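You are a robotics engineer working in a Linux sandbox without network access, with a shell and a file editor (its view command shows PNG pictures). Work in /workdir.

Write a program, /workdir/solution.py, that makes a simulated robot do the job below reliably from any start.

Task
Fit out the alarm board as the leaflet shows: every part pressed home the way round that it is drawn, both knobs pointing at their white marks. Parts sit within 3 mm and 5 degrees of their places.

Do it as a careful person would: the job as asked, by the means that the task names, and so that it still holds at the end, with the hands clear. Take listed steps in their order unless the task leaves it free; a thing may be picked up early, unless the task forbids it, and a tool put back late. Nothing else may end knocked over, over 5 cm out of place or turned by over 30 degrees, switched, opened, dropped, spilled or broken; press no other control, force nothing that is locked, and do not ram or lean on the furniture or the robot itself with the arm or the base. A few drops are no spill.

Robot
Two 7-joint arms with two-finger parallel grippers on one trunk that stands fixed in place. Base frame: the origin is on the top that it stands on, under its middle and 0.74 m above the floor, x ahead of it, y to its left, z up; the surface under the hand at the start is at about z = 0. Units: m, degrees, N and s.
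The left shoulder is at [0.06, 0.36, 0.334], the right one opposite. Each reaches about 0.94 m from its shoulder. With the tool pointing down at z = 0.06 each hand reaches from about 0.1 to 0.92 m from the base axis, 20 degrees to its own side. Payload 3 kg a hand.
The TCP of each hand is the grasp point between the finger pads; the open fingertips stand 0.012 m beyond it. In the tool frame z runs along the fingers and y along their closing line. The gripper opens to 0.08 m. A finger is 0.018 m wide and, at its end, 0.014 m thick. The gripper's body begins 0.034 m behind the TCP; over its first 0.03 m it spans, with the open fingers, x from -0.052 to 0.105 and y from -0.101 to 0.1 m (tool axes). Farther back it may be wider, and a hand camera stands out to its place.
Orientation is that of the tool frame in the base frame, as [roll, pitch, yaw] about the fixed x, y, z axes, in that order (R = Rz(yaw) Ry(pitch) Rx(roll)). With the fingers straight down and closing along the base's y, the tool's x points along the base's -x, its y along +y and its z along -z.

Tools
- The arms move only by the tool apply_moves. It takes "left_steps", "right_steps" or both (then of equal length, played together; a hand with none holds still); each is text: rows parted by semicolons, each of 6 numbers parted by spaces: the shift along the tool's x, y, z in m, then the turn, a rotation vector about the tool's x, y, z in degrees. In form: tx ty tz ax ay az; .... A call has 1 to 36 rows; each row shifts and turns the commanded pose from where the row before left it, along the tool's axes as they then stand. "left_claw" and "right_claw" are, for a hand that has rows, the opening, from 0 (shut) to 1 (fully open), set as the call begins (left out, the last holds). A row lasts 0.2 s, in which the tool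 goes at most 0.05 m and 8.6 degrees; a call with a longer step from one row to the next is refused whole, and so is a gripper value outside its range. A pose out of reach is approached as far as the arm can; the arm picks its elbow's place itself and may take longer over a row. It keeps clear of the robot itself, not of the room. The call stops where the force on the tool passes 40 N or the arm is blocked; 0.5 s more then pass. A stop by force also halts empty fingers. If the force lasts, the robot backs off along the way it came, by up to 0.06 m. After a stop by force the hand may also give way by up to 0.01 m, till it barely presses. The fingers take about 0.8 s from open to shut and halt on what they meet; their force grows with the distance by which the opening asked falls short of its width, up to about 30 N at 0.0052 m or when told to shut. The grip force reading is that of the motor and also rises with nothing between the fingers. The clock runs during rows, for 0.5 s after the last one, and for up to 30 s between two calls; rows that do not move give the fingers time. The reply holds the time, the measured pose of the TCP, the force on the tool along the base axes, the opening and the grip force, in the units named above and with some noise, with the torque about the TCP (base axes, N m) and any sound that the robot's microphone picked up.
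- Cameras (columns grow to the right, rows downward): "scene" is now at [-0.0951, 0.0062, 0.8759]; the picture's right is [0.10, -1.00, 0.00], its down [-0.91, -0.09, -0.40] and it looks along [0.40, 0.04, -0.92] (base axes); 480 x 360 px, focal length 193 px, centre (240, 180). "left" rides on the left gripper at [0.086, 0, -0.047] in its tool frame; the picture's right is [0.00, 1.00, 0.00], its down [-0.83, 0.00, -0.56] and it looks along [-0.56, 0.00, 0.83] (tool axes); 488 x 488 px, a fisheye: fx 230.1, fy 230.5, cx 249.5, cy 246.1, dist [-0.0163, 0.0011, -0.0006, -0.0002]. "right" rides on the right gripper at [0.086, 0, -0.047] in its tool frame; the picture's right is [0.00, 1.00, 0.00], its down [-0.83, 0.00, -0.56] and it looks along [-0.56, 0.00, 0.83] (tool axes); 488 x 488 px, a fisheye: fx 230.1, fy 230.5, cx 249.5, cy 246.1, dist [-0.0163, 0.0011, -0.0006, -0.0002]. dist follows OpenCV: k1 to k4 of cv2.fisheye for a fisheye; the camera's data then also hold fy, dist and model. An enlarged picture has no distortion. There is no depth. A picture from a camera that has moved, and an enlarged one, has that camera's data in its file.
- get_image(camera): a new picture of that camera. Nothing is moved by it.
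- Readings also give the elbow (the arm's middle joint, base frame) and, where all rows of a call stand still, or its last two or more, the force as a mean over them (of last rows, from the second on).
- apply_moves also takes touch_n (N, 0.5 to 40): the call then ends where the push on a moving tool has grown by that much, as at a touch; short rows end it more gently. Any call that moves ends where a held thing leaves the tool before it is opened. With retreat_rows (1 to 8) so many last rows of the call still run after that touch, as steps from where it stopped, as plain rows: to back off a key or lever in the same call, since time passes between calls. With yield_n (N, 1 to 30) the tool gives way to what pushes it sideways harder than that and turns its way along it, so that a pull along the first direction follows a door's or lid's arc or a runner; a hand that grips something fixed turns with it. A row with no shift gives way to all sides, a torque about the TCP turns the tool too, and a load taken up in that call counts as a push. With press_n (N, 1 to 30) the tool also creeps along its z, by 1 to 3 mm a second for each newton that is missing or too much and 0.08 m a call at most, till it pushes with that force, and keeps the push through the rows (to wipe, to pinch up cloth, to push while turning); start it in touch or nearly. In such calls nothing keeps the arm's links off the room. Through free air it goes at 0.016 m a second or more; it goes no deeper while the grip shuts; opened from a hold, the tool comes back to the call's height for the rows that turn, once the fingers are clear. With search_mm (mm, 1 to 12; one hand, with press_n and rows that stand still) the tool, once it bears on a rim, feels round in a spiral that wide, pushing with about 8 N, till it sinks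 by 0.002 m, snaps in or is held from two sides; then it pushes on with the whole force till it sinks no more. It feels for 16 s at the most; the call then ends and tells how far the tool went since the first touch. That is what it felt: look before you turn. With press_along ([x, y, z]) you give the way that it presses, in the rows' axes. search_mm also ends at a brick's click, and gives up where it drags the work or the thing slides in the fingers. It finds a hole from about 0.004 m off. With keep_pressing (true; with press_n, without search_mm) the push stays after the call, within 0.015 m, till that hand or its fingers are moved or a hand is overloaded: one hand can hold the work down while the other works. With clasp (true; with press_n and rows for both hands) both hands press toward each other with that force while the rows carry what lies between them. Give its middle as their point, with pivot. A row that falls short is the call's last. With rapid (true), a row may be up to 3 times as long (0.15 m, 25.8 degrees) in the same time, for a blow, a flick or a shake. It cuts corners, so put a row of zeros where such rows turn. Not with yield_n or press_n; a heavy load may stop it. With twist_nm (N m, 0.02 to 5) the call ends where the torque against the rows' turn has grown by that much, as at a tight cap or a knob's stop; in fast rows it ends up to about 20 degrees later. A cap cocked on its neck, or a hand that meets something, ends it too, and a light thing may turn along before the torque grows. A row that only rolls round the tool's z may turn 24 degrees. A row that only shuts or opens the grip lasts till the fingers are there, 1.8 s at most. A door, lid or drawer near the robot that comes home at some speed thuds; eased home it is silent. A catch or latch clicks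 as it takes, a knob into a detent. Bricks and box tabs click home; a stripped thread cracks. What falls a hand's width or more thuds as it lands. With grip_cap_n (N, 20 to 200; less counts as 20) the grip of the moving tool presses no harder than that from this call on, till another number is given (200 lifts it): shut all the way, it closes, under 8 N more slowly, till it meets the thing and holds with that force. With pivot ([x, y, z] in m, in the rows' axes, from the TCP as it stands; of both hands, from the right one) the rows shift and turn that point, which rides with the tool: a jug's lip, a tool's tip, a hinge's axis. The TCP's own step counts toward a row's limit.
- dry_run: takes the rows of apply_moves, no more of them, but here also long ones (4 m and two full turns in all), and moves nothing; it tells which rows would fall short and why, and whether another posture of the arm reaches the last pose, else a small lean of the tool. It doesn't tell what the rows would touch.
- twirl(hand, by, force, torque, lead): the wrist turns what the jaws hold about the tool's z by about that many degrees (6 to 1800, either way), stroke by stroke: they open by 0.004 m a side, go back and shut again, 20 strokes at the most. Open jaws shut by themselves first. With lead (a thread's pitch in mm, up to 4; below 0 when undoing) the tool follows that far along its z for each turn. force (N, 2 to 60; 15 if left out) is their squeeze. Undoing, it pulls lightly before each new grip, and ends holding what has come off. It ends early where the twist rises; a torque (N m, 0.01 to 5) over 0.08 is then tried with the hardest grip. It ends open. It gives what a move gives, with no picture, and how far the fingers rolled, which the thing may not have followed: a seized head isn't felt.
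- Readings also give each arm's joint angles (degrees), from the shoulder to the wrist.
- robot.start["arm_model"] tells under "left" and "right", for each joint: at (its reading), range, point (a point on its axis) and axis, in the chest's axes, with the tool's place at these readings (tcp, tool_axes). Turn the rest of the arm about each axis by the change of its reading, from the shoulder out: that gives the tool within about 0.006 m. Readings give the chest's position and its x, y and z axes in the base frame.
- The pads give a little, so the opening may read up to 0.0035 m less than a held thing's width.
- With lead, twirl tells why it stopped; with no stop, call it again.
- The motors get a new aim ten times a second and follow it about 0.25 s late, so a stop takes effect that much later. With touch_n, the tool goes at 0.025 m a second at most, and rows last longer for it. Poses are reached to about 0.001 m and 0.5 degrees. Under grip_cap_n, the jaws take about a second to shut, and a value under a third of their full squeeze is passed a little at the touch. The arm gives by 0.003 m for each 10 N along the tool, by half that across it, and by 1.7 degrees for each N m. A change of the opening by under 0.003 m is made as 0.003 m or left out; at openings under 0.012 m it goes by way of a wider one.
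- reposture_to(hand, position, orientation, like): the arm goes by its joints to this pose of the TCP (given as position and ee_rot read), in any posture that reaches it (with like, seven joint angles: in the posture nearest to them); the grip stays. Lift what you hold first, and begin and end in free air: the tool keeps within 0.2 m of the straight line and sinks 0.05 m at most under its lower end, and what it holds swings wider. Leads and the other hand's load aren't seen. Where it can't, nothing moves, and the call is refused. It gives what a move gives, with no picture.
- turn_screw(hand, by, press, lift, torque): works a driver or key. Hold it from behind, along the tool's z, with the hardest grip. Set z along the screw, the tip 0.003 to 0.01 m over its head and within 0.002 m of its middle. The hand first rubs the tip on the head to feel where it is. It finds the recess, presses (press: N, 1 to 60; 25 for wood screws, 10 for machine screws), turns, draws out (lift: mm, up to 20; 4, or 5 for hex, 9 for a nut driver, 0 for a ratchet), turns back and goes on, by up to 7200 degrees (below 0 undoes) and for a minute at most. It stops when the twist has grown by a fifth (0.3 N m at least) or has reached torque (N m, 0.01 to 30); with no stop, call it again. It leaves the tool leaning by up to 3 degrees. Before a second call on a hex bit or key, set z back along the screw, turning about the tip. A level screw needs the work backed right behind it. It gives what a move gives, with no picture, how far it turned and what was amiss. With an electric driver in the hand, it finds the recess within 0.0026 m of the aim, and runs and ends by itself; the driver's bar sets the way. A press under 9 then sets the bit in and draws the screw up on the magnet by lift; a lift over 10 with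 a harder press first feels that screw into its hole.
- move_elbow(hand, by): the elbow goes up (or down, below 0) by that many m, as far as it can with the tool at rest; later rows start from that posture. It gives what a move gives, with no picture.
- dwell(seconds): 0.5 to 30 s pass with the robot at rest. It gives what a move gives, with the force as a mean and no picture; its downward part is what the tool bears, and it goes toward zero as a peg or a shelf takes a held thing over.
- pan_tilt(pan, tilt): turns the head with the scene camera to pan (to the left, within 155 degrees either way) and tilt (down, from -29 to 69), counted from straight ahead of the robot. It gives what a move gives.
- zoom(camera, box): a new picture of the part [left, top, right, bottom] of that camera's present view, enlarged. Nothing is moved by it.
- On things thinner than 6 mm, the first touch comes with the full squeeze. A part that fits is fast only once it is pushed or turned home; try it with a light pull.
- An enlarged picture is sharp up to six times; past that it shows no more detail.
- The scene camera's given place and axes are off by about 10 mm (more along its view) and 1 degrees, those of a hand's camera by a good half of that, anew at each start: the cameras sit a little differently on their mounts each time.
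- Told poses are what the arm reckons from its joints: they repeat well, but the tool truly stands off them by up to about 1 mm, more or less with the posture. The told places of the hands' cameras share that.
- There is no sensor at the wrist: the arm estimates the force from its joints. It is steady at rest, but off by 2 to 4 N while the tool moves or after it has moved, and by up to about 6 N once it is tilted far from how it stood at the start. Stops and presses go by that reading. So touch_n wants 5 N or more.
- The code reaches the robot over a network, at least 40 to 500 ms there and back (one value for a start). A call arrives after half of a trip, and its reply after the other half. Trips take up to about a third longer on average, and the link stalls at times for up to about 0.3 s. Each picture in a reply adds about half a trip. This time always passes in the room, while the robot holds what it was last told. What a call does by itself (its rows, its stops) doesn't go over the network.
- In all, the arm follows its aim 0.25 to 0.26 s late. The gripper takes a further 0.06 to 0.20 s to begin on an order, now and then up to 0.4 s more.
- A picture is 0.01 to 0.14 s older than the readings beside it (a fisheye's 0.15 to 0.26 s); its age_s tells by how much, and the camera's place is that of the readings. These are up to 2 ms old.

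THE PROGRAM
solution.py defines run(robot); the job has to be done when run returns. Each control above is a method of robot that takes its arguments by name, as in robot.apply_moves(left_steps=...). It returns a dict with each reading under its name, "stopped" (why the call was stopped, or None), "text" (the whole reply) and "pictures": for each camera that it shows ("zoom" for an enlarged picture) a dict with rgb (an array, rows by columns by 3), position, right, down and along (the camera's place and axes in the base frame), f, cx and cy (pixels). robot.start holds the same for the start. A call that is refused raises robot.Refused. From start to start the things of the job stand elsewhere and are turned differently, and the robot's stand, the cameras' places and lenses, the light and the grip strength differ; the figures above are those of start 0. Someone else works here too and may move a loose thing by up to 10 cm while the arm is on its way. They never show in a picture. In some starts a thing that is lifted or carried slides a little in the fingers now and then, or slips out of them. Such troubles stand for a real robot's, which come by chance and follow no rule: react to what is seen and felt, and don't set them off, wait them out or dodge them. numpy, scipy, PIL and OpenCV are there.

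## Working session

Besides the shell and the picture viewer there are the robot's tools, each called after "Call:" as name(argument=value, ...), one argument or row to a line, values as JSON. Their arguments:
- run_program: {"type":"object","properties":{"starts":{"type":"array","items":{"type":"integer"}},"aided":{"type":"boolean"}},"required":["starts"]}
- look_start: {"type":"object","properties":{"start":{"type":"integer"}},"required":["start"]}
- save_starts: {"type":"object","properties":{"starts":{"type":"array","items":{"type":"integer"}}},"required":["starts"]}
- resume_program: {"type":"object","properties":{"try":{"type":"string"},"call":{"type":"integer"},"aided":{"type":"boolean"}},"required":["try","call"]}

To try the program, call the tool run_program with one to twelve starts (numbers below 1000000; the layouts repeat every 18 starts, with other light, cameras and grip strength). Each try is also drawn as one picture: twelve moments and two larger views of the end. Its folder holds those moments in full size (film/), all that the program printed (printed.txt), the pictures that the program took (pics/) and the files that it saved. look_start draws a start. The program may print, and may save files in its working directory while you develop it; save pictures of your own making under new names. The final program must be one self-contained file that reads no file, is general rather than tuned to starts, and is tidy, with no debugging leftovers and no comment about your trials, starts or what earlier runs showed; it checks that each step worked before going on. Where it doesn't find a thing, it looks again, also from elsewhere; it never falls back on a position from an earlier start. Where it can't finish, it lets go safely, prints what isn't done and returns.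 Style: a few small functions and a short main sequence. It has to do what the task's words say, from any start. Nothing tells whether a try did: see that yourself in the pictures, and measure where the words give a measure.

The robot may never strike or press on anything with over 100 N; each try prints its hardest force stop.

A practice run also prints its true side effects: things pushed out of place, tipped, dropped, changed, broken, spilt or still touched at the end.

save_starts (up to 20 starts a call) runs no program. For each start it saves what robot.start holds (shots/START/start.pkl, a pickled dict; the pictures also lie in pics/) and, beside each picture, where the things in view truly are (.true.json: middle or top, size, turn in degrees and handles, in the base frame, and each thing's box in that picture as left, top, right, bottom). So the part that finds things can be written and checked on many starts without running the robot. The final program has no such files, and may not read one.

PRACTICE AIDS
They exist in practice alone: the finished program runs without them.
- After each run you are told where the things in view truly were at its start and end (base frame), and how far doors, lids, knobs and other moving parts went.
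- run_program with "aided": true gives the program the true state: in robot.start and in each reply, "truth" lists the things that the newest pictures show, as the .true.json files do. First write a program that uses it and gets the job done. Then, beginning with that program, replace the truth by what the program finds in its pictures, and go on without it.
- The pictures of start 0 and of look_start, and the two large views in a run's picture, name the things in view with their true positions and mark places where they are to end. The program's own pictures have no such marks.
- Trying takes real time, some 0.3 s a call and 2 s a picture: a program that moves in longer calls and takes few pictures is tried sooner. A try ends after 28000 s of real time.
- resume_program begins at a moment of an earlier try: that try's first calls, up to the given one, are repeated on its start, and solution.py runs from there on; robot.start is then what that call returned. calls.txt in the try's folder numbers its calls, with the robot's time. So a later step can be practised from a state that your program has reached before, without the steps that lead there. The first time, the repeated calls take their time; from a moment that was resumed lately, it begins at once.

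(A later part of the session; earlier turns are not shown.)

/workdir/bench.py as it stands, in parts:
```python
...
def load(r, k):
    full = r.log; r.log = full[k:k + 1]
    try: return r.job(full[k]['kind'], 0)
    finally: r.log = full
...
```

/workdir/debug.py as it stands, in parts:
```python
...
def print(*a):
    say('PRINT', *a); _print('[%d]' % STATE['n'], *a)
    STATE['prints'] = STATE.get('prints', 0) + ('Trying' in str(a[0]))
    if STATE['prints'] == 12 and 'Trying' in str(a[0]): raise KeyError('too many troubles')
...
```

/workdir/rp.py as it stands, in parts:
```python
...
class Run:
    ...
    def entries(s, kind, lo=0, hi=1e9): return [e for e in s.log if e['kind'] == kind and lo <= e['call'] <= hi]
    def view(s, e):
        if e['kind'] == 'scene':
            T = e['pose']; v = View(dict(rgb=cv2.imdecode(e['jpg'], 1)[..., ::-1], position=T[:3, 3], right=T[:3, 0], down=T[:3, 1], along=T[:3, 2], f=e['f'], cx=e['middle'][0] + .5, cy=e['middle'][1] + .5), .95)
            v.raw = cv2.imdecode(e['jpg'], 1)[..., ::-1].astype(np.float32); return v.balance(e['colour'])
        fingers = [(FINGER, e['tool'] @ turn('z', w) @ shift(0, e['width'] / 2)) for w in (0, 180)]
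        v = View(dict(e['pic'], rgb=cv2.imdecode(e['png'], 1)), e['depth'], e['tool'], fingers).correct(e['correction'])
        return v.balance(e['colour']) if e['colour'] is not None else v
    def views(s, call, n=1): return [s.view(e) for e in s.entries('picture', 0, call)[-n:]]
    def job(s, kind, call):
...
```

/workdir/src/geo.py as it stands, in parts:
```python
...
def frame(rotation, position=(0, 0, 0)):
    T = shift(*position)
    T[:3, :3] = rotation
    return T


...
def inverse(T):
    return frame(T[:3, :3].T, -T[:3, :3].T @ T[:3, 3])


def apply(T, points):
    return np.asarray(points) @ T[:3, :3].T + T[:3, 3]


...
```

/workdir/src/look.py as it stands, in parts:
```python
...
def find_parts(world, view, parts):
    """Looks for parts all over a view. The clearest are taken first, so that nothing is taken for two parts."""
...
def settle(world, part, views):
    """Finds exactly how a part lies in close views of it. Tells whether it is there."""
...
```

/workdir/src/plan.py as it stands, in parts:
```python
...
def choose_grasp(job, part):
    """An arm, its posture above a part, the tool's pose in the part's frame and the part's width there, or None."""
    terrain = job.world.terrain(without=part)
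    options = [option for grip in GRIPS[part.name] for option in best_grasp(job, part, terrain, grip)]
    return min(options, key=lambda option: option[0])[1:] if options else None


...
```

```bash
cd /workdir && grep -B4 "did not get through" runs/024_start19/trace.txt | grep -v -E "refit|^--" | cut -c1-210 | head -60
```

```text
[303] settle (relay, np.True_, [90, 84, 90, 71, 90, 90, 71, 71, 84, 84, 44, 44], [309.6, 380.7, 13.7]), up, [0.01, -1.0, -0.0], yaw -0.4) 3s
[303] choose_grasp (left, q, [-25.,  7., -6., 163., 53., 57., 10.]), tip, [-0. , -1. , 17.1]), in-part 40, world 50, w 22.0) 1s
[315]  arrive off [-3.2 0.3 -2.3][0.2 0.2 0. ] [-23. 14. -7. 160. 56. 56.  5.]
[315] take_hold TROUBLE the left hand did not get through
[315] PRINT Trying again: the left hand did not get through
[382] settle (relay, np.True_, [77, 77, 50, 51, 77, 77, 62, 62, 50, 50, 43, 43], [310.6, 456.4, 18.2]), up, [-0.0, -0.01, 1.0], yaw -167.5) 3s
[382] choose_grasp (left, q, [-25., -5.,  5., 169., -4., 32., -4.]), tip, [ 0.8, -0. , 13.1]), in-part 16, world 16, w 17.0) 5s
[387]  arrive off [-3.3 -0.3 -1.6][ 0.1 0.2 -0.4] [-26.  2.  6. 167. -6. 26. -2.]
[387] take_hold TROUBLE the left hand did not get through
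[387] PRINT Trying again: the left hand did not get through
[412] settle (relay, np.True_, [86, 86, 48, 48, 86, 86, 58, 58, 46, 46, 60, 60], [310.9, 456.7, 16.9]), up, [0.01, 0.01, 1.0], yaw 12.5) 3s
[412] choose_grasp (left, q, [ -17.,  -2.,  -3., 166.,  -6.,  36., -182.]), tip, [-1. , 0. , 13.2]), in-part 20, world 20, w 17.0) 6s
[419]  arrive off [-5.  0.9 -1.7][-0.  0.1 -0. ] [ -13.  2.  -7. 166.  -5.  32. -183.]
[419] take_hold TROUBLE the left hand did not get through
[419] PRINT Trying again: the left hand did not get through
[775] settle (knob, np.True_, [94, 73, 70, 62, 94, 90, 87, 69, 88, 71, 35, 34], [240.5, 486.4, 13. ]), up, [0.0, -0.0, 1.0], yaw 114.3) 3s
[775] choose_grasp (left, q, [-31., -3., -5., 168.,  2., 42.,  2.]), tip, [ 1.2, -4.3, 10.9]), in-part 27, world 27, w 20.0) 7s
[782]  arrive off [-3.1 -0.3 -2.1][ 0. -0.2 -0.2] [-33.  3. -3. 166.  3. 37.  1.]
[782] take_hold TROUBLE the left hand did not get through
[782] PRINT Trying again: the left hand did not get through
[805] settle (knob, np.True_, [95, 70, 72, 57, 95, 83, 81, 68, 69, 80, 35, 31], [240.4, 486.3, 12.8]), up, [-0.0, 0.0, 1.0], yaw 113.3) 3s
[805] choose_grasp (left, q, [-37., -4.,  7., 169., -13., 41., -9.]), tip, [-0.5, -1.8, 11.6]), in-part 27, world 27, w 20.0) 7s
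[812]  arrive off [-3.7 -0.6 -2.5][ 0.3 -0.  0.2] [-31.  3.  1. 168. -16. 37. -6.]
[812] take_hold TROUBLE the left hand did not get through
[812] PRINT Trying again: the left hand did not get through
[835] settle (knob, np.True_, [95, 71, 71, 61, 95, 85, 71, 89, 69, 82, 36, 56], [240.3, 486.4, 12.9]), up, [0.0, -0.0, 1.0], yaw 115.7) 3s
[835] choose_grasp (left, q, [ -36.,  -5.,  6., 169., -12.,  41., -188.]), tip, [-0.5, -1.8, 11.6]), in-part 27, world 27, w 20.0) 7s
[840]  arrive off [-4.6 0.9 -2.7][-0.1 0.1 -0. ] [ -33.  0.  2. 169. -15.  36. -187.]
[840] take_hold TROUBLE the left hand did not get through
[840] PRINT Trying again: the left hand did not get through
[864] settle (knob, np.True_, [95, 71, 70, 60, 95, 81, 70, 81, 68, 78, 35, 34], [240.3, 486.4, 12.8]), up, [-0.0, -0.0, 1.0], yaw 114.6) 3s
[864] choose_grasp (left, q, [-27., -5., -16., 170., 17., 40., 12.]), tip, [ 1.3, -1.3, 11.6]), in-part 27, world 27, w 20.0) 7s
[872]  arrive off [-3.4 -0.1 -2.2][ 0.2 -0.3 0. ] [-26.  2. -15. 168. 23. 36.  7.]
[872] take_hold TROUBLE the left hand did not get through
[872] PRINT Trying again: the left hand did not get through
[1044] settle (yellow key, np.True_, [90, 90, 90, 90, 90, 90, 90, 90, 90, 90, 90, 90], [ 228.9, -202. ,  10.9]), up, [0.0, -0.0, 1.0], yaw -157.4) 2s
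[1044] choose_grasp (left, q, [ 58., 30., 14., 119.,  2., 31., 90.]), tip, [-5.2, 0. , 7.2]), in-part 8, world 8, w 16.0) 1s
[1051]  arrive off [-3.9 -0.5 -2.4][ 0. -0.1 -0.2] [ 59. 33. 12. 119.  3. 29. 89.]
[1051] take_hold TROUBLE the left hand did not get through
[1051] PRINT Trying again: the left hand did not get through
[1081] settle (yellow key, np.True_, [88, 88, 88, 88, 88, 88, 88, 88, 88, 88, 88, 88], [ 229. , -201.9,  10.8]), up, [0.0, -0.0, 1.0], yaw -157.5) 2s
[1081] choose_grasp (left, q, [ 60., 30., 13., 119., -12., 32., -76.]), tip, [-0. , 0. , 7.2]), in-part 0, world 0, w 16.0) 1s
[1086]  arrive off [-4.4 0.5 -2.2][ 0.2 -0. -0.1] [ 62. 33. 11. 118. -12. 30. -76.]
[1086] take_hold TROUBLE the left hand did not get through
[1086] PRINT Trying again: the left hand did not get through
[1116] settle (yellow key, np.True_, [89, 89, 89, 89, 89, 89, 89, 89, 89, 89, 89, 89], [ 228.9, -201.8,  10.9]), up, [0.0, 0.0, 1.0], yaw 22.6) 2s
[1116] choose_grasp (left, q, [ 58., 30., 14., 119., -14., 33., 15.]), tip, [0. , 0. , 7.2]), in-part 0, world 0, w 16.0) 2s
[1122]  arrive off [-4.4 0.1 -2.8][-0.  0. -0.1] [ 59. 34. 14. 117. -15. 31. 16.]
[1122] take_hold TROUBLE the left hand did not get through
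[1122] PRINT Trying again: the left hand did not get through
[1152] settle (yellow key, np.True_, [88, 88, 88, 88, 88, 88, 88, 88, 87, 87, 87, 87], [ 229. , -201.9,  10.8]), up, [0.0, 0.0, 1.0], yaw 22.6) 2s
[1152] choose_grasp (left, q, [ 57.,  31.,  16., 119., -15.,  33., -164.]), tip, [-0. , -0. , 7.2]), in-part 0, world 0, w 16.0) 2s
[1158]  arrive off [-3.2 0.5 -3.1][ 0.1 -0.1 0.3] [ 57.  33.  16. 119. -17.  31. -163.]
[1158] take_hold TROUBLE the left hand did not get through
[1158] PRINT Trying again: the left hand did not get through
```

```bash
cd /workdir && python3 - <<'E'
from rp import *
import os
for p in sorted(glob.glob('runs/02[134]*/log.pkl')):
    name=os.path.basename(os.path.dirname(p)); d=pickle.load(open(p,'rb')); row=[]
    for side in ('left','right'):
        s=d['start']; T=frame(Rotation.from_euler('xyz',s[side+'_ee_rot'],degrees=True).as_matrix(),s[side+'_position'])
        m=apply(inverse(T),s['pictures'][side]['position'])*1e3
        D=np.array([(inverse(e['before'])@e['tool'])[:3,3] for e in d['log'] if e['kind']=='picture' and e['side']==side])*1e3
        row.append('%s %s %s'%(m.round(1),np.median(D,0).round(1),D.std(0).round(1)))
    print(name,*row)
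E
grep -c "arrive off" runs/02[34]*/trace.txt | tr '\n' ' '; grep "arrive off" runs/024_start19/trace.txt | head -30 | cut -c1-120
```

```text
021_start3 [ 85.4   0.7 -47.2] [0.  0.2 0. ] [0.5 0.6 0.4] [ 84.9   0.8 -46.9] [-0.  -0.1  0.1] [0.8 0.7 0.3]
021_start4 [ 85.   -0.5 -47.3] [-0.   0.1 -0. ] [0.6 0.4 0.4] [ 84.7  -0.8 -46.6] [-0.1  0.   0.2] [0.8 0.9 0.4]
021_start5 [ 85.1   0.2 -47.1] [-0.2  0.2 -0.1] [0.5 0.5 0.3] [ 84.9   0.4 -46.7] [-0.  -0.1  0.2] [0.8 0.6 0.4]
021_start6 [ 86.4   0.3 -47.5] [ 0.  -0.2  0. ] [0.6 0.5 0.3] [ 86.6   0.3 -46.5] [-0.1  0.   0.1] [0.7 0.8 0.3]
021_start7 [ 86.3   0.2 -47.2] [-0.2 -0.  -0. ] [0.6 0.5 0.3] [ 87.2  -0.5 -46.9] [-0.1  0.2  0.3] [0.8 0.8 0.3]
021_start8 [ 85.1   0.4 -47. ] [-0.   0.1 -0.1] [0.6 0.5 0.3] [ 84.6   0.2 -46.6] [-0.3 -0.1  0.2] [0.8 1.  0.4]
023_start10 [ 86.4  -0.2 -47.4] [-0.1 -0.2  0. ] [0.5 0.5 0.3] [ 87.1   0.1 -46.5] [0.  0.3 0.3] [0.7 0.8 0.3]
023_start11 [ 85.3  -0.2 -47.4] [ 0.   0.  -0.1] [0.4 0.4 0.4] [ 85.   -0.4 -46.8] [-0.  -0.1  0.1] [0.6 0.5 0.5]
023_start12 [ 85.3  -0.5 -47.4] [-0.  0. -0.] [0.6 0.5 0.3] [ 85.2  -0.8 -47.2] [0.1 0.  0.1] [0.5 0.6 0.3]
023_start7 [ 86.3   0.2 -47.2] [-0.2  0.   0. ] [0.6 0.5 0.3] [ 87.2  -0.5 -46.9] [0.2 0.1 0.3] [0.8 0.7 0.4]
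023_start8 [ 85.1   0.4 -47. ] [ 0.   0.2 -0. ] [0.5 0.5 0.3] [ 84.6   0.2 -46.6] [-0.2 -0.   0.1] [0.8 0.7 0.4]
023_start9 [ 85.1   0.4 -47.3] [ 0.   0.1 -0. ] [0.4 0.5 0.4] [ 84.9   0.4 -46.9] [ 0. -0.  0.] [0.6 0.6 0.4]
024_start0 [ 86.4   0.1 -47.1] [ 0.  0. -0.] [0.4 0.4 0.4] [ 86.6   0.5 -46.9] [-0.1  0.1  0.1] [0.6 0.5 0.3]
024_start13 [ 86.2  -0.2 -47. ] [-0.  -0.  -0.1] [0.5 0.4 0.3] [ 86.8  -0.4 -47. ] [0. 0. 0.] [0.6 0.6 0.3]
024_start14 [ 85.2  -0.1 -47.3] [-0.  0. -0.] [0.5 0.3 0.4] [ 84.7  -0.5 -47.1] [0. 0. 0.] [0.6 0.6 0.5]
024_start15 [ 85.1  -0.4 -47.2] [-0.1  0.  -0.1] [0.5 0.4 0.3] [ 85.   -0.7 -47. ] [ 0.  -0.1  0.1] [0.7 0.6 0.3]
024_start17 [ 85.9   0.4 -47.1] [ 0.  -0.1 -0.1] [0.5 0.5 0.3] [ 87.5   0.3 -46. ] [0.6 0.1 0.8] [0.7 0.8 0.5]
024_start19 [ 89.5   0.5 -44.4] [ 4.2 -0.1  2.4] [0.6 0.5 0.3] [ 85.4   0.9 -46.8] [-0.1 -0.1  0.1] [0.7 0.6 0.3]
024_start21 [ 85.4   0.5 -47.3] [ 0.1  0.1 -0.1] [0.4 0.4 0.5] [ 85.4   0.7 -46.6] [-0.1 -0.   0. ] [0.6 0.5 0.4]
024_start22 [ 85.5  -0.3 -46.1] [-0.7 -0.1  0.6] [0.7 0.6 0.5] [ 86.6  -0.9 -47. ] [0.1 0.  0.1] [0.8 0.6 0.3]
024_start24 [ 85.7   1.  -47.4] [-0.1  0.1 -0.1] [0.5 0.6 0.4] [ 86.    1.  -46.7] [-0.1  0.   0.1] [0.7 0.8 0.3]
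runs/023_start10/trace.txt:2 runs/023_start11/trace.txt:1 runs/023_start12/trace.txt:0 runs/023_start7/trace.txt:4 runs/023_start8/trace.txt:5 runs/023_start9/trace.txt:2 runs/024_start0/trace.txt:1 runs/024_start13/trace.txt:0 runs/024_start14/trace.txt:0 runs/024_start15/trace.txt:2 runs/024_start16/trace.txt:0 runs/024_start17/trace.txt:3 runs/024_start19/trace.txt:14 runs/024_start20/trace.txt:0 runs/024_start21/trace.txt:3 runs/024_start22/trace.txt:5 runs/024_start23/trace.txt:0 runs/024_start24/trace.txt:3 [315]  arrive off [-3.2 0.3 -2.3][0.2 0.2 0. ] [-23. 14. -7. 160. 56. 56.  5.]
[387]  arrive off [-3.3 -0.3 -1.6][ 0.1 0.2 -0.4] [-26.  2.  6. 167. -6. 26. -2.]
[419]  arrive off [-5.  0.9 -1.7][-0.  0.1 -0. ] [ -13.  2.  -7. 166.  -5.  32. -183.]
[460]  arrive off [ 1.4 1.8 -0.2][-0.2 0.1 -0. ] [ 53. 76. 41. 48. -35. 49. -22.]
[540]  arrive off [2.2 0.8 1.1][-0.1 0.1 0.2] [ 61. 66.  4. 52. -4. 63. -26.]
[782]  arrive off [-3.1 -0.3 -2.1][ 0. -0.2 -0.2] [-33.  3. -3. 166.  3. 37.  1.]
[812]  arrive off [-3.7 -0.6 -2.5][ 0.3 -0.  0.2] [-31.  3.  1. 168. -16. 37. -6.]
[840]  arrive off [-4.6 0.9 -2.7][-0.1 0.1 -0. ] [ -33.  0.  2. 169. -15.  36. -187.]
[872]  arrive off [-3.4 -0.1 -2.2][ 0.2 -0.3 0. ] [-26.  2. -15. 168. 23. 36.  7.]
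[976]  arrive off [ 0.7 1.8 -0.7][ 0.2 -0.4 -0. ] [ 29. 30. 25. 135.  3.  6. -50.]
[1051]  arrive off [-3.9 -0.5 -2.4][ 0. -0.1 -0.2] [ 59. 33. 12. 119.  3. 29. 89.]
[1086]  arrive off [-4.4 0.5 -2.2][ 0.2 -0. -0.1] [ 62. 33. 11. 118. -12. 30. -76.]
[1122]  arrive off [-4.4 0.1 -2.8][-0.  0. -0.1] [ 59. 34. 14. 117. -15. 31. 16.]
[1158]  arrive off [-3.2 0.5 -3.1][ 0.1 -0.1 0.3] [ 57.  33.  16. 119. -17.  31. -163.]
```

```bash
cd /workdir && python3 - <<'E'
from rp import *
import resource, tracemalloc, time
def rss(): return resource.getrusage(resource.RUSAGE_SELF).ru_maxrss/1024
print('import',rss())
R=Run('024_start13'); e=[e for e in R.entries('scene') if e['zoom']==6][1]; j,_=R.job('find_parts',0); call=R.entries('find_parts')[0]['call']; sv=R.views(200,2); jj,p=R.job('settle',200); jg,pg=[R.job('choose_grasp',x['call']) for x in R.entries('choose_grasp') if x['part']==3][0]; del R.log
print('log',rss())
tracemalloc.start()
def t(name,f):
    tracemalloc.reset_peak(); a=tracemalloc.get_traced_memory()[0]; t0=time.time(); r=f(); c,pk=tracemalloc.get_traced_memory(); print(name,'peak +%.0f kept +%.0f rss %.0f  %.1fs'%((pk-a)/1e6,(c-a)/1e6,rss(),time.time()-t0)); return r
v=t('view',lambda:R.view(e)); print(v.size)
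t('terrain',j.world.terrain)
t('find',lambda:find_parts(j.world,v,j.world.parts))
t('settle',lambda:settle(jj.world,p,sv))
t('grasp',lambda:choose_grasp(jg,pg))
E
```

```text
import 133.68359375
log 237.8828125
view peak +272 kept +111 rss 453  0.4s
[1920  720]
terrain peak +34 kept +12 rss 453  0.0s
find peak +216 kept +25 rss 526  25.7s
settle peak +66 kept +0 rss 526  0.5s
grasp peak +173 kept +1 rss 542  17.8s
```

```bash
cd /workdir && ls && wc -l src/*.py && cat src/arm.py
```

```text
base.py
bench.py
build.sh
cat.py
debug.py
ed.py
exp4.py
exp5.py
exp6.py
exp7.py
mont.py
old
pics
psim.py
rp.py
runs
shots
solution.py
src
start0
t11.py
t12.py
t13.py
t14.py
t15.py
t16.py
t17.py
t20.py
t21.py
t22.py
t23.py
t24.py
t25.py
t26.py
t27.py
t28.py
t30.py
t31.py
t32.py
t9.py
tmp
tools.py
tr.sh
trace.txt
  170 src/arm.py
   85 src/fit.py
   87 src/geo.py
  269 src/job.py
   72 src/kinem.py
  257 src/look.py
   97 src/models.py
  127 src/plan.py
  112 src/search.py
   98 src/shape.py
   98 src/view.py
  135 src/world.py
 1607 total
from world import *
from view import *
from kinem import *
# ---------------------------------------------------------------- an arm with its gripper and camera

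LIFT = 0.055
GIVE = 0.3 * MM  # how far the arm yields to one newton
MOUNT = np.array([0.086, 0, -0.047])  # the camera in the tool's frame
STILL = np.zeros((1, 6))


class Trouble(Exception):
    """A step did not work."""


class NoWay(Trouble):
    """An arm cannot get to a posture."""


def snapped(reply):
    return any(sound in str(reply.get("heard")) for sound in ("snap", "click"))


def raised(tool, height):
    """The tool drawn back as steeply as it can be without its fingers moving sideways."""
    return shift(*height * unit(UP - tool[2, 1] * tool[:3, 1])) @ tool


class Arm:
    def __init__(self, robot, side):
        self.robot, self.side, self.kinematics = robot, side, Kinematics(robot.start, side)
        self.read(robot.start)
        self.lens = robot.start["pictures"][side]
        self.camera = frame((inverse(self.pose) @ camera_pose(self.lens))[:3, :3], MOUNT)
        self.correction, self.table_colour = np.eye(4), None
        y = self.kinematics.points[0, 1]
        self.parking, self.other_shoulder = shift(0.36, y, 0.55) @ DOWN, np.array([[0.06, k - y, 0.334] for k in (-0.06, 0.06)])
        self.part = self.held = None  # what it holds, and where in the tool's frame

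    def read(self, reply, aim=None):
        """Takes in a reply. Where the tool got to its aim, that is more exact than the reading."""
        attitude = Rotation.from_euler("xyz", reply[self.side + "_ee_rot"], degrees=True)
        self.pose = frame(attitude.as_matrix(), reply[self.side + "_position"])
        if aim is not None and distance(aim, self.pose) < 2 * MM and angle(inverse(aim) @ self.pose) < 1.5:
            self.pose = aim
        self.joints, self.width = np.radians(reply[self.side + "_joint angles"]), reply[self.side + "_gripper_width"]
        return reply

    def move(self, rows, aim=None, **options):
        options[self.side + "_steps"] = "; ".join(" ".join(f"{value:.6f}" for value in row) for row in rows)
        return self.read(self.robot.apply_moves(**options), aim)

    def grip(self, width):
        self.move(STILL, self.pose, **{self.side + "_claw": float(np.clip(width / 0.08, 0, 1))})

    def slide(self, target, step=0.012, **options):
        """Moves the tool straight to a pose."""
        change = inverse(self.pose) @ target
        count = int(min(35, max(np.linalg.norm(change[:3, 3]) / step, angle(change) / 4))) + 1
        spin = rotvec(change) / count
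        return self.move([np.r_[change[:3, 3] / count @ twist(np.r_[0, 0, 0, k * spin])[:3, :3], np.degrees(spin)]
                          for k in range(count)], target, **options)

    def arrive(self, target, **options):
        """Moves the tool straight to a pose that it should reach freely."""
        reply = self.slide(target, **options)
        if reply["stopped"] or distance(self.pose, target) > 3 * MM:
            raise Trouble(f"the {self.side} hand did not get through")

    def press(self, force, **options):
        """Pushes down and takes the load off again. Tells whether something snapped in.

        Under load the arm gives way outward, so the push leans a little toward its shoulder.
        """
        up = unit(UP + 0.15 * unit((self.pose[:3, 3] - self.kinematics.points[0]) * [1, 1, 0])) @ self.pose[:3, :3]
        reply = self.move(STILL.repeat(10, 0), press_n=force, press_along=(-up).tolist(), **options)
        load = reply[self.side + "_contact_force"][2]
        after = self.move(np.tile(np.r_[up * GIVE * (load - 3) / 2, 0, 0, 0], (2, 1))) if load > 6 else reply
        return snapped(reply) or snapped(after)

    def room(self, balls, terrain):
        apart = np.linalg.norm(balls[:, :, None] - self.other_shoulder, axis=3).min((1, 2))
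        return np.minimum(terrain.headroom(balls), apart - 0.145)

    def reach(self, pose, terrain, like=None):
        """The cost of the best posture for a pose, infinite if there is none, and its joint angles."""
        options = self.kinematics.postures(pose)
        costs = self.kinematics.strain(options) + (0 if like is None else ((options - like) ** 2).sum(1))
        best = np.argsort(costs)[:90:3]
        if not len(best):
            return np.inf, None
        room = self.room(self.kinematics.forward(options[best])[1], terrain)
        costs = costs[best] + np.where(room < 0, np.inf, np.maximum(0, 1 - room / 0.04))
        return costs.min(), options[best[costs.argmin()]]

    def reach_down(self, pose, terrain):
        """The same for a pose that is approached from above; the joint angles are those up there."""
        cost, low = self.reach(pose, terrain)
        if cost > 2.5 or terrain.clearance([raised(pose, LIFT)], HAND_POINTS, [5]) < 0:
            return np.inf, None
        more, high = self.reach(raised(pose, LIFT), terrain, low)
        return (cost + more if more < cost + 1 else np.inf), high

    def route(self, goal, terrain, lift, band):
        """Postures on a way to a goal that is kept up by lift, and within a band across the middle of the table."""
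        first, last = self.kinematics.forward(np.array([self.joints, goal]))[0][:, :3, 3]
        count = int(max(np.linalg.norm(last - first) / 0.18, np.abs(goal - self.joints).max() / 1.2)) + 1
        stops = []
        for share in np.linspace(0, 1, count + 1):
            between, point = self.joints + share * (goal - self.joints), first + share * (last - first)
            pose = self.kinematics.forward(between[None])[0][0]
            pose[:3, 3] = np.clip(point[0], 0.38 - band, 0.38 + band), point[1], max(point[2], min(first[2], last[2]) + lift)
            if 0 < share < 1 or np.linalg.norm(pose[:3, 3] - point) > 0.01:
                cost, joints = self.reach(pose, terrain, between)
                stops.append(joints if cost < np.inf else between)
        return [*stops, goal]

    def risk(self, stops, terrain):
        """A cost for the stretches of a route that come close to something; infinite if it would touch."""
        path = np.concatenate([np.linspace(a, b, int(np.abs(b - a).max() / 0.025) + 2) for a, b in zip([self.joints, *stops], stops)])
        tools, balls = self.kinematics.forward(path)
        load = apply(self.held, self.part.shape.corners) if self.part else np.zeros((0, 3))
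        gaps = terrain.clearance(tools, np.r_[HAND_POINTS, finger_points(self.width), load], (3, 9, 20))
        touching, *close = (gaps < [[0.003], [0.008], [0.014]]) | (self.room(balls, terrain) < [[-0.008], [0], [0.01]])
        return np.inf if touching[touching.argmin():].any() else np.sum(close)

    def travel(self, goal, terrain, detour=True):
        """Takes the arm to a posture by the safest of several routes, if need be by way of its parking place."""
        ways = list(itertools.product((0, 0.03, 0.07, 0.14, 0.26), (1, 0.1, 0.03)))
        for _ in range(4):
            routes = [self.route(goal, terrain, *way) for way in ways]
            risks = [self.risk(stops, terrain) + 40 * lift + len(stops) for stops, (lift, _) in zip(routes, ways)]
            if min(risks, default=np.inf) == np.inf:
                break
            try:
                for joints in routes[np.argmin(risks)]:
                    self.swing(joints)
                return
            except self.robot.Refused:
                ways = [way for way, risk in zip(ways, risks) if risk > min(risks)]
        if not detour:
            raise NoWay(f"the {self.side} arm found no way")
        self.park(terrain)
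        self.travel(goal, terrain, False)

    def swing(self, joints):
        pose = self.kinematics.forward(joints[None])[0][0]
        attitude = Rotation.from_matrix(pose[:3, :3]).as_euler("xyz", degrees=True)
        reply = self.read(self.robot.reposture_to(hand=self.side, position=pose[:3, 3].tolist(), orientation=attitude.tolist(),
                                                  like=np.degrees(joints).tolist()), pose)
        if reply["stopped"]:
            raise Trouble(f"the {self.side} arm was stopped on its way")

    def park(self, terrain):
        if distance(self.pose, self.parking) > 0.01:
            options = self.kinematics.postures(self.parking)
            self.travel(options[self.kinematics.strain(options).argmin()], terrain, False)

    def picture(self, point, radius):
        """An enlarged view of what lies within a radius of a point."""
        self.read(self.robot.dwell(seconds=0.5))
        seen = apply(inverse(self.pose @ self.correction @ self.camera), point)
        half = int(np.clip(self.lens["f"] * np.arctan(radius / np.linalg.norm(seen)), 41, 140))
        middle = self.lens["f"] * np.arccos(unit(seen)[2]) * unit(seen[:2]) + [self.lens["cx"], self.lens["cy"]]
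        column, row = np.clip(middle, half, len(self.lens["rgb"]) - half).astype(int).tolist()
        picture = self.robot.zoom(camera=self.side, box=[column - half, row - half, column + half, row + half])["pictures"]["zoom"]
        self.pose[:3, 3] = picture["position"] - self.pose[:3, :3] @ MOUNT
        fingers = [(FINGER, self.pose @ turn("z", way) @ shift(0, self.width / 2)) for way in (0, 180)]
        view = View(picture, seen[2], self.pose, fingers).correct(self.correction)
        return view if self.table_colour is None else view.balance(self.table_colour)
```

```bash
cd /workdir && cat src/job.py
```

```text
from plan import *
# ---------------------------------------------------------------- the job

class Job:
    """The robot, what it knows of the table, and which arm is at work."""

    def __init__(self, robot):
        self.robot, self.world = robot, World()
        self.arms, self.active = [Arm(robot, side) for side in ("left", "right")], None
        self.setbacks, self.unsure = [], False
        for arm in self.arms:
            arm.slide(shift(-0.03, 0, 0.37 - arm.pose[2, 3]) @ arm.pose, 0.04)
            arm.park(FLAT)
        self.head = Head(robot)

    def use(self, arm):
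        """Parks the arm at work unless it is this one."""
        if self.active not in (None, arm):
            self.active.park(self.world.terrain())
        self.active = arm

    def choices(self, arms, tools, costs, terrain, reach, onward=lambda arm, index: 0):
        """The cheapest of the poses that an arm reaches, as (cost, arm, index, posture). Poses that have failed cost more."""
        found, best = [], np.inf
        for index in np.argsort(costs):
            if costs[index] >= best:
                break
            for arm in arms:
                strain, joints = reach(arm, tools[index], terrain)
                if strain < np.inf:
                    cost = costs[index] + strain + 0.3 * (arm is not self.active) + self.doubt(arm, tools[index]) + onward(arm, index)
                    found.append((cost, arm, index, joints))
                    best = min(best, cost)
        return sorted(found, key=lambda choice: choice[0])

    def visits(self, spots, radius):
        """How many setbacks there have been within a radius of spots."""
        return sum(np.linalg.norm((spots - tool[:3, 3])[..., :2], axis=-1) < radius for _, tool in self.setbacks)

    def doubt(self, arm, tool):
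        """The cost of a pose for lying near ones at which an arm has failed."""
        return sum(0.7 + 2.5 * (angle(inverse(tool) @ failed) < 18) for other, failed in self.setbacks
                   if other is arm and distance(tool, failed) < 0.025)

    @contextlib.contextmanager
    def aiming(self, arm, tool):
        """Remembers a pose of the tool if the steps toward it fail."""
        self.setbacks.append((arm, tool))
        yield
        self.setbacks.pop()


def check_hold(job, arm, trust=0.15):
    """Looks at how the part sits between the fingers, with that much trust that it has not slid. Tells whether it is seen."""
    shape, others = arm.part.shape, job.world.things()
    view = arm.picture(apply(arm.pose @ arm.held, shape.centre), shape.radius + 0.012)
    if arm.width < 0.01:
        arm.part.lost_at, arm.part = arm.pose[:3, 3], None
        raise Trouble("a part slipped out")
    before, pads = arm.pose @ arm.held, arm.pose @ shift(0, 0, 0.008)
    guesses = [(pads @ turn("y", swing) @ inverse(pads) @ before, [3, 1, 3, 2, 10, 3]) for swing in (0, -15, 15)]
    if arm.part.name == "siren":
        guesses += [(before @ turn("z", yaw), [0.6, 0.6, 0.6, 3, 3, 10]) for yaw in range(-45, 45, 15)]
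    fits = [fit(shape, guess, [view], spread, others, (2, 1, 0.5, 0.3, 0.2), arm.pose) for guess, spread in guesses]
    fits.append(fit(shape, before, [view], [0.6, 0.6, 0.6, 1, 2, 1.5], others, (0.6, 0.3, 0.2), arm.pose))

    def rating(pose, share):
        slid = np.linalg.norm(apply(pose, shape.corners) - apply(before, shape.corners), axis=1).mean()
        return share + evidence(shape, pose, [view], others) - trust * min(slid / (2 * MM), 1)
    pose, share = max(fits, key=lambda pair: rating(*pair))
    if share > 0.4:
        arm.held = inverse(arm.pose) @ pose
    return share > 0.4


def take_hold(job, part, arm, joints, grip, width):
    """Closes a hand on a part, after a last look at it. Gives that arm."""
    job.use(arm)
    with job.aiming(arm, part.pose @ grip):
        arm.grip(width + 2 * GAP)
        arm.travel(joints, job.world.terrain())
        view = arm.picture(part.middle, part.shape.radius + 0.015)
        pose, share = fit(part.shape, part.pose, [view], [0.7, 0.7, 0.4, 1, 1, 1.5], job.world.things(without=part), (2, 1, 0.5, 0.3))
        if share < 0.45:
            raise Trouble("it is not where it was")
        arm.arrive(raised(pose @ grip, 0.03))
        arm.arrive(pose @ grip, step=0.004, touch_n=9)
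        arm.grip(0)
        if abs(arm.width + 0.7 * MM - width) > 1.6 * MM:
            arm.grip(width + 2 * GAP)
            raise Trouble("the fingers missed it")
    arm.part, arm.held, part.pose, part.plugged = part, inverse(arm.pose) @ pose, None, None
    return arm


def let_go(job, arm):
    """Opens the fingers and draws the hand back."""
    job.world.put(arm.part, arm.pose @ arm.held)
    arm.part = None
    arm.grip(arm.width + 2 * GAP + MM)
    arm.slide(raised(arm.pose, LIFT))


def set_down(job, arm):
    joints, tool = choose_rest(job, arm)
    with job.aiming(arm, tool):
        arm.travel(joints, job.world.terrain())
        rest = tool @ arm.held
        leeway = 0.004 if check_hold(job, arm) else 0.025
        tool = shift(0, 0, np.subtract(*(apply(T, arm.part.shape.corners)[:, 2].min() for T in (rest, tool @ arm.held)))) @ tool
        arm.arrive(shift(0, 0, leeway) @ tool)
    arm.slide(shift(0, 0, -MM) @ tool, step=0.0008, touch_n=5)
    let_go(job, arm)
    job.setbacks.append((arm, tool))


def drag(job, part, arm, joints, tool, way):
    """Draws a part over the table with the fingertips, to where there is room to take it."""
    job.use(arm)
    with job.aiming(arm, tool):
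        arm.grip(0)
        arm.travel(joints, job.world.terrain())
        arm.arrive(shift(0, 0, 0.004) @ tool, step=0.004, touch_n=9)
        if not arm.slide(shift(0, 0, -5 * MM) @ tool, step=0.0006, touch_n=5)["stopped"]:
            raise Trouble("the fingers missed it")
    arm.slide(way @ arm.pose, step=0.002, press_n=6, press_along=(-tool[2, :3]).tolist())
    arm.slide(raised(way @ tool, LIFT))
    job.world.put(part, way @ part.pose)
    job.setbacks.append((arm, tool))


def line_up(job, arm, seat, height, trust=0.15):
    """Brings the held part over its seat by a look at it and at the board. Gives the tool's pose with the part home."""
    if not check_hold(job, arm, trust):
        raise Trouble("it does not show in the hand")
    view = arm.picture(apply(job.world.fixtures[BOARD], seat[:3, 3]), 0.07)
    view.fingers.append((arm.part.shape, arm.pose @ arm.held))
    board = refit(job.world, BOARD, [view], (3, 1.5, 0.7, 0.4, 0.3))
    if board is None:
        raise Trouble("the board is not where it was")
    home = frame((level(board) @ seat)[:3, :3], apply(board, seat[:3, 3])) @ inverse(arm.held)
    arm.arrive(shift(0, 0, height) @ home)
    return home


def insert(job, arm, joints, number):
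    """Presses the held part into one of its seats and lets go."""
    world, part = job.world, arm.part
    seat = inverse(world.fixtures[BOARD]) @ world.seats(part)[number]
    with job.aiming(arm, world.fixtures[BOARD] @ seat @ inverse(arm.held)):
        arm.travel(joints, world.terrain())
        line_up(job, arm, seat, 0.013)
        for trust in (0.15, 0.05, 0.05):
            home = line_up(job, arm, seat, 0.011, trust)
            touch = arm.slide(shift(0, 0, -MM) @ home, step=0.0012, touch_n=6)
            part.pressed = snapped(touch) or arm.press(25) or arm.press(25, search_mm=3)
            if part.pressed or arm.pose[2, 3] - home[2, 3] < 3.5 * MM:
                arm.held = inverse(arm.pose) @ world.seats(part)[number]
                return let_go(job, arm)
            arm.slide(shift(0, 0, 0.013) @ home)
        raise Trouble(f"the {part.name} does not go in")


def adjust(job, part):
    """Takes hold of a part that is in its socket and presses it once more; a knob that is down is turned to its mark."""
    _, high, _, turned = job.world.misfit(part)
    grasp = choose_grasp(job, part)
    if not grasp:
        raise Trouble(f"no hand gets at the {part.name}")
    arm = take_hold(job, part, *grasp)
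    if part.name == "knob" and part.pressed and high < 1.2 * MM:
        arm.slide(arm.pose @ arm.held @ turn("z", -turned) @ inverse(arm.held))
    else:
        arm.press(30)
        part.pressed = True
    let_go(job, arm)


def fetch(job, part):
    """Takes a loose part home if it can; else it is put down or drawn to where it is easier to take."""
    grasp = choose_grasp(job, part)
    awkward = not grasp or job.visits(part.middle, 0.03) > 3
    pull = awkward and choose_drag(job, part)
    if pull:
        return drag(job, part, *pull)
    if not grasp:
        raise Trouble(f"no hand gets at the {part.name}")
    arm = take_hold(job, part, *grasp)
    arm.arrive(shift(0, 0, LIFT) @ arm.pose)
    way = check_hold(job, arm, 0.05) and choose_seat(job, arm)
    insert(job, arm, *way) if way else set_down(job, arm)


def is_home(world, part, views):
    """Whether views show a part, which has been pressed, in its seat."""
    board = refit(world, BOARD, views, (2, 1, 0.5, 0.3))
    if board is None or part.plugged is None:
        return False
    pose, share = fit(part.shape, board @ part.plugged, views, [0.3, 0.3, 3, 3, 3, 8], world.things(without=part), (3, 2, 1, 0.5, 0.3))
    if share > 0.5:
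        world.put(part, level(board) @ inverse(board) @ pose)
    aside, high, tipped, turned = world.misfit(part)
    return part.pressed and share > 0.5 and aside < 1.5 * MM and high < 1.2 * MM and tipped < 3 and abs(turned) < (2 if part.name == "knob" else 4)


def advance(job, part):
    """Takes a part one step on. Tells whether it is seen to be home."""
    if part.pose is None:
        hunt(job, part)
    views = examine(job, part)
    if part.plugged is None:
        fetch(job, part)
    elif is_home(job.world, part, views):
        return True
    else:
        adjust(job, part)
    return part.plugged is not None and is_home(job.world, part, [job.active.picture(part.middle, 0.06)])


def back_off(job):
    """Gets the hand at work clear and empty, with what it held set down."""
    arm = job.active
    if arm:
        if arm.pose[2, 3] < 0.075:
            arm.slide(raised(arm.pose, 0.08 - arm.pose[2, 3]))
        if arm.pose[0, 3] < 0.25:
            arm.slide(shift(0.02) @ arm.pose)
        if arm.part and arm.width > 0.01:
            set_down(job, arm)
        arm.part = None


def persist(job, tries, step, *args):
    """Repeats a step till it tells that it is done; after any trouble, all is looked for anew."""
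    job.setbacks = []
    for _ in range(tries):
        try:
            if job.unsure:
                back_off(job)
                (survey if job.head.calibrated else overview)(job)
                job.unsure = False
            if step(job, *args):
                return True
        except (Trouble, job.robot.Refused) as trouble:
            print("Trying again:", trouble)
            job.unsure = True
    return False


def get_ready(job):
    overview(job)
    for arm in job.arms:
        calibrate_hand(job, arm)
    calibrate_head(job)
    survey(job)
    return True


def run(robot):
    job = Job(robot)
    parts = job.world.parts
    if persist(job, 4, get_ready):
        for part in parts + [part for part in parts if part.name == "knob"]:  # knobs turn freely, so they are checked again
            part.done = persist(job, 10, advance, part)
    with contextlib.suppress(Trouble, robot.Refused):
        back_off(job)
        job.use(None)
    missing = [part.name for part in parts if not part.done]
    print("Not done: " + ", ".join(missing) if missing else "All parts are home.")
```

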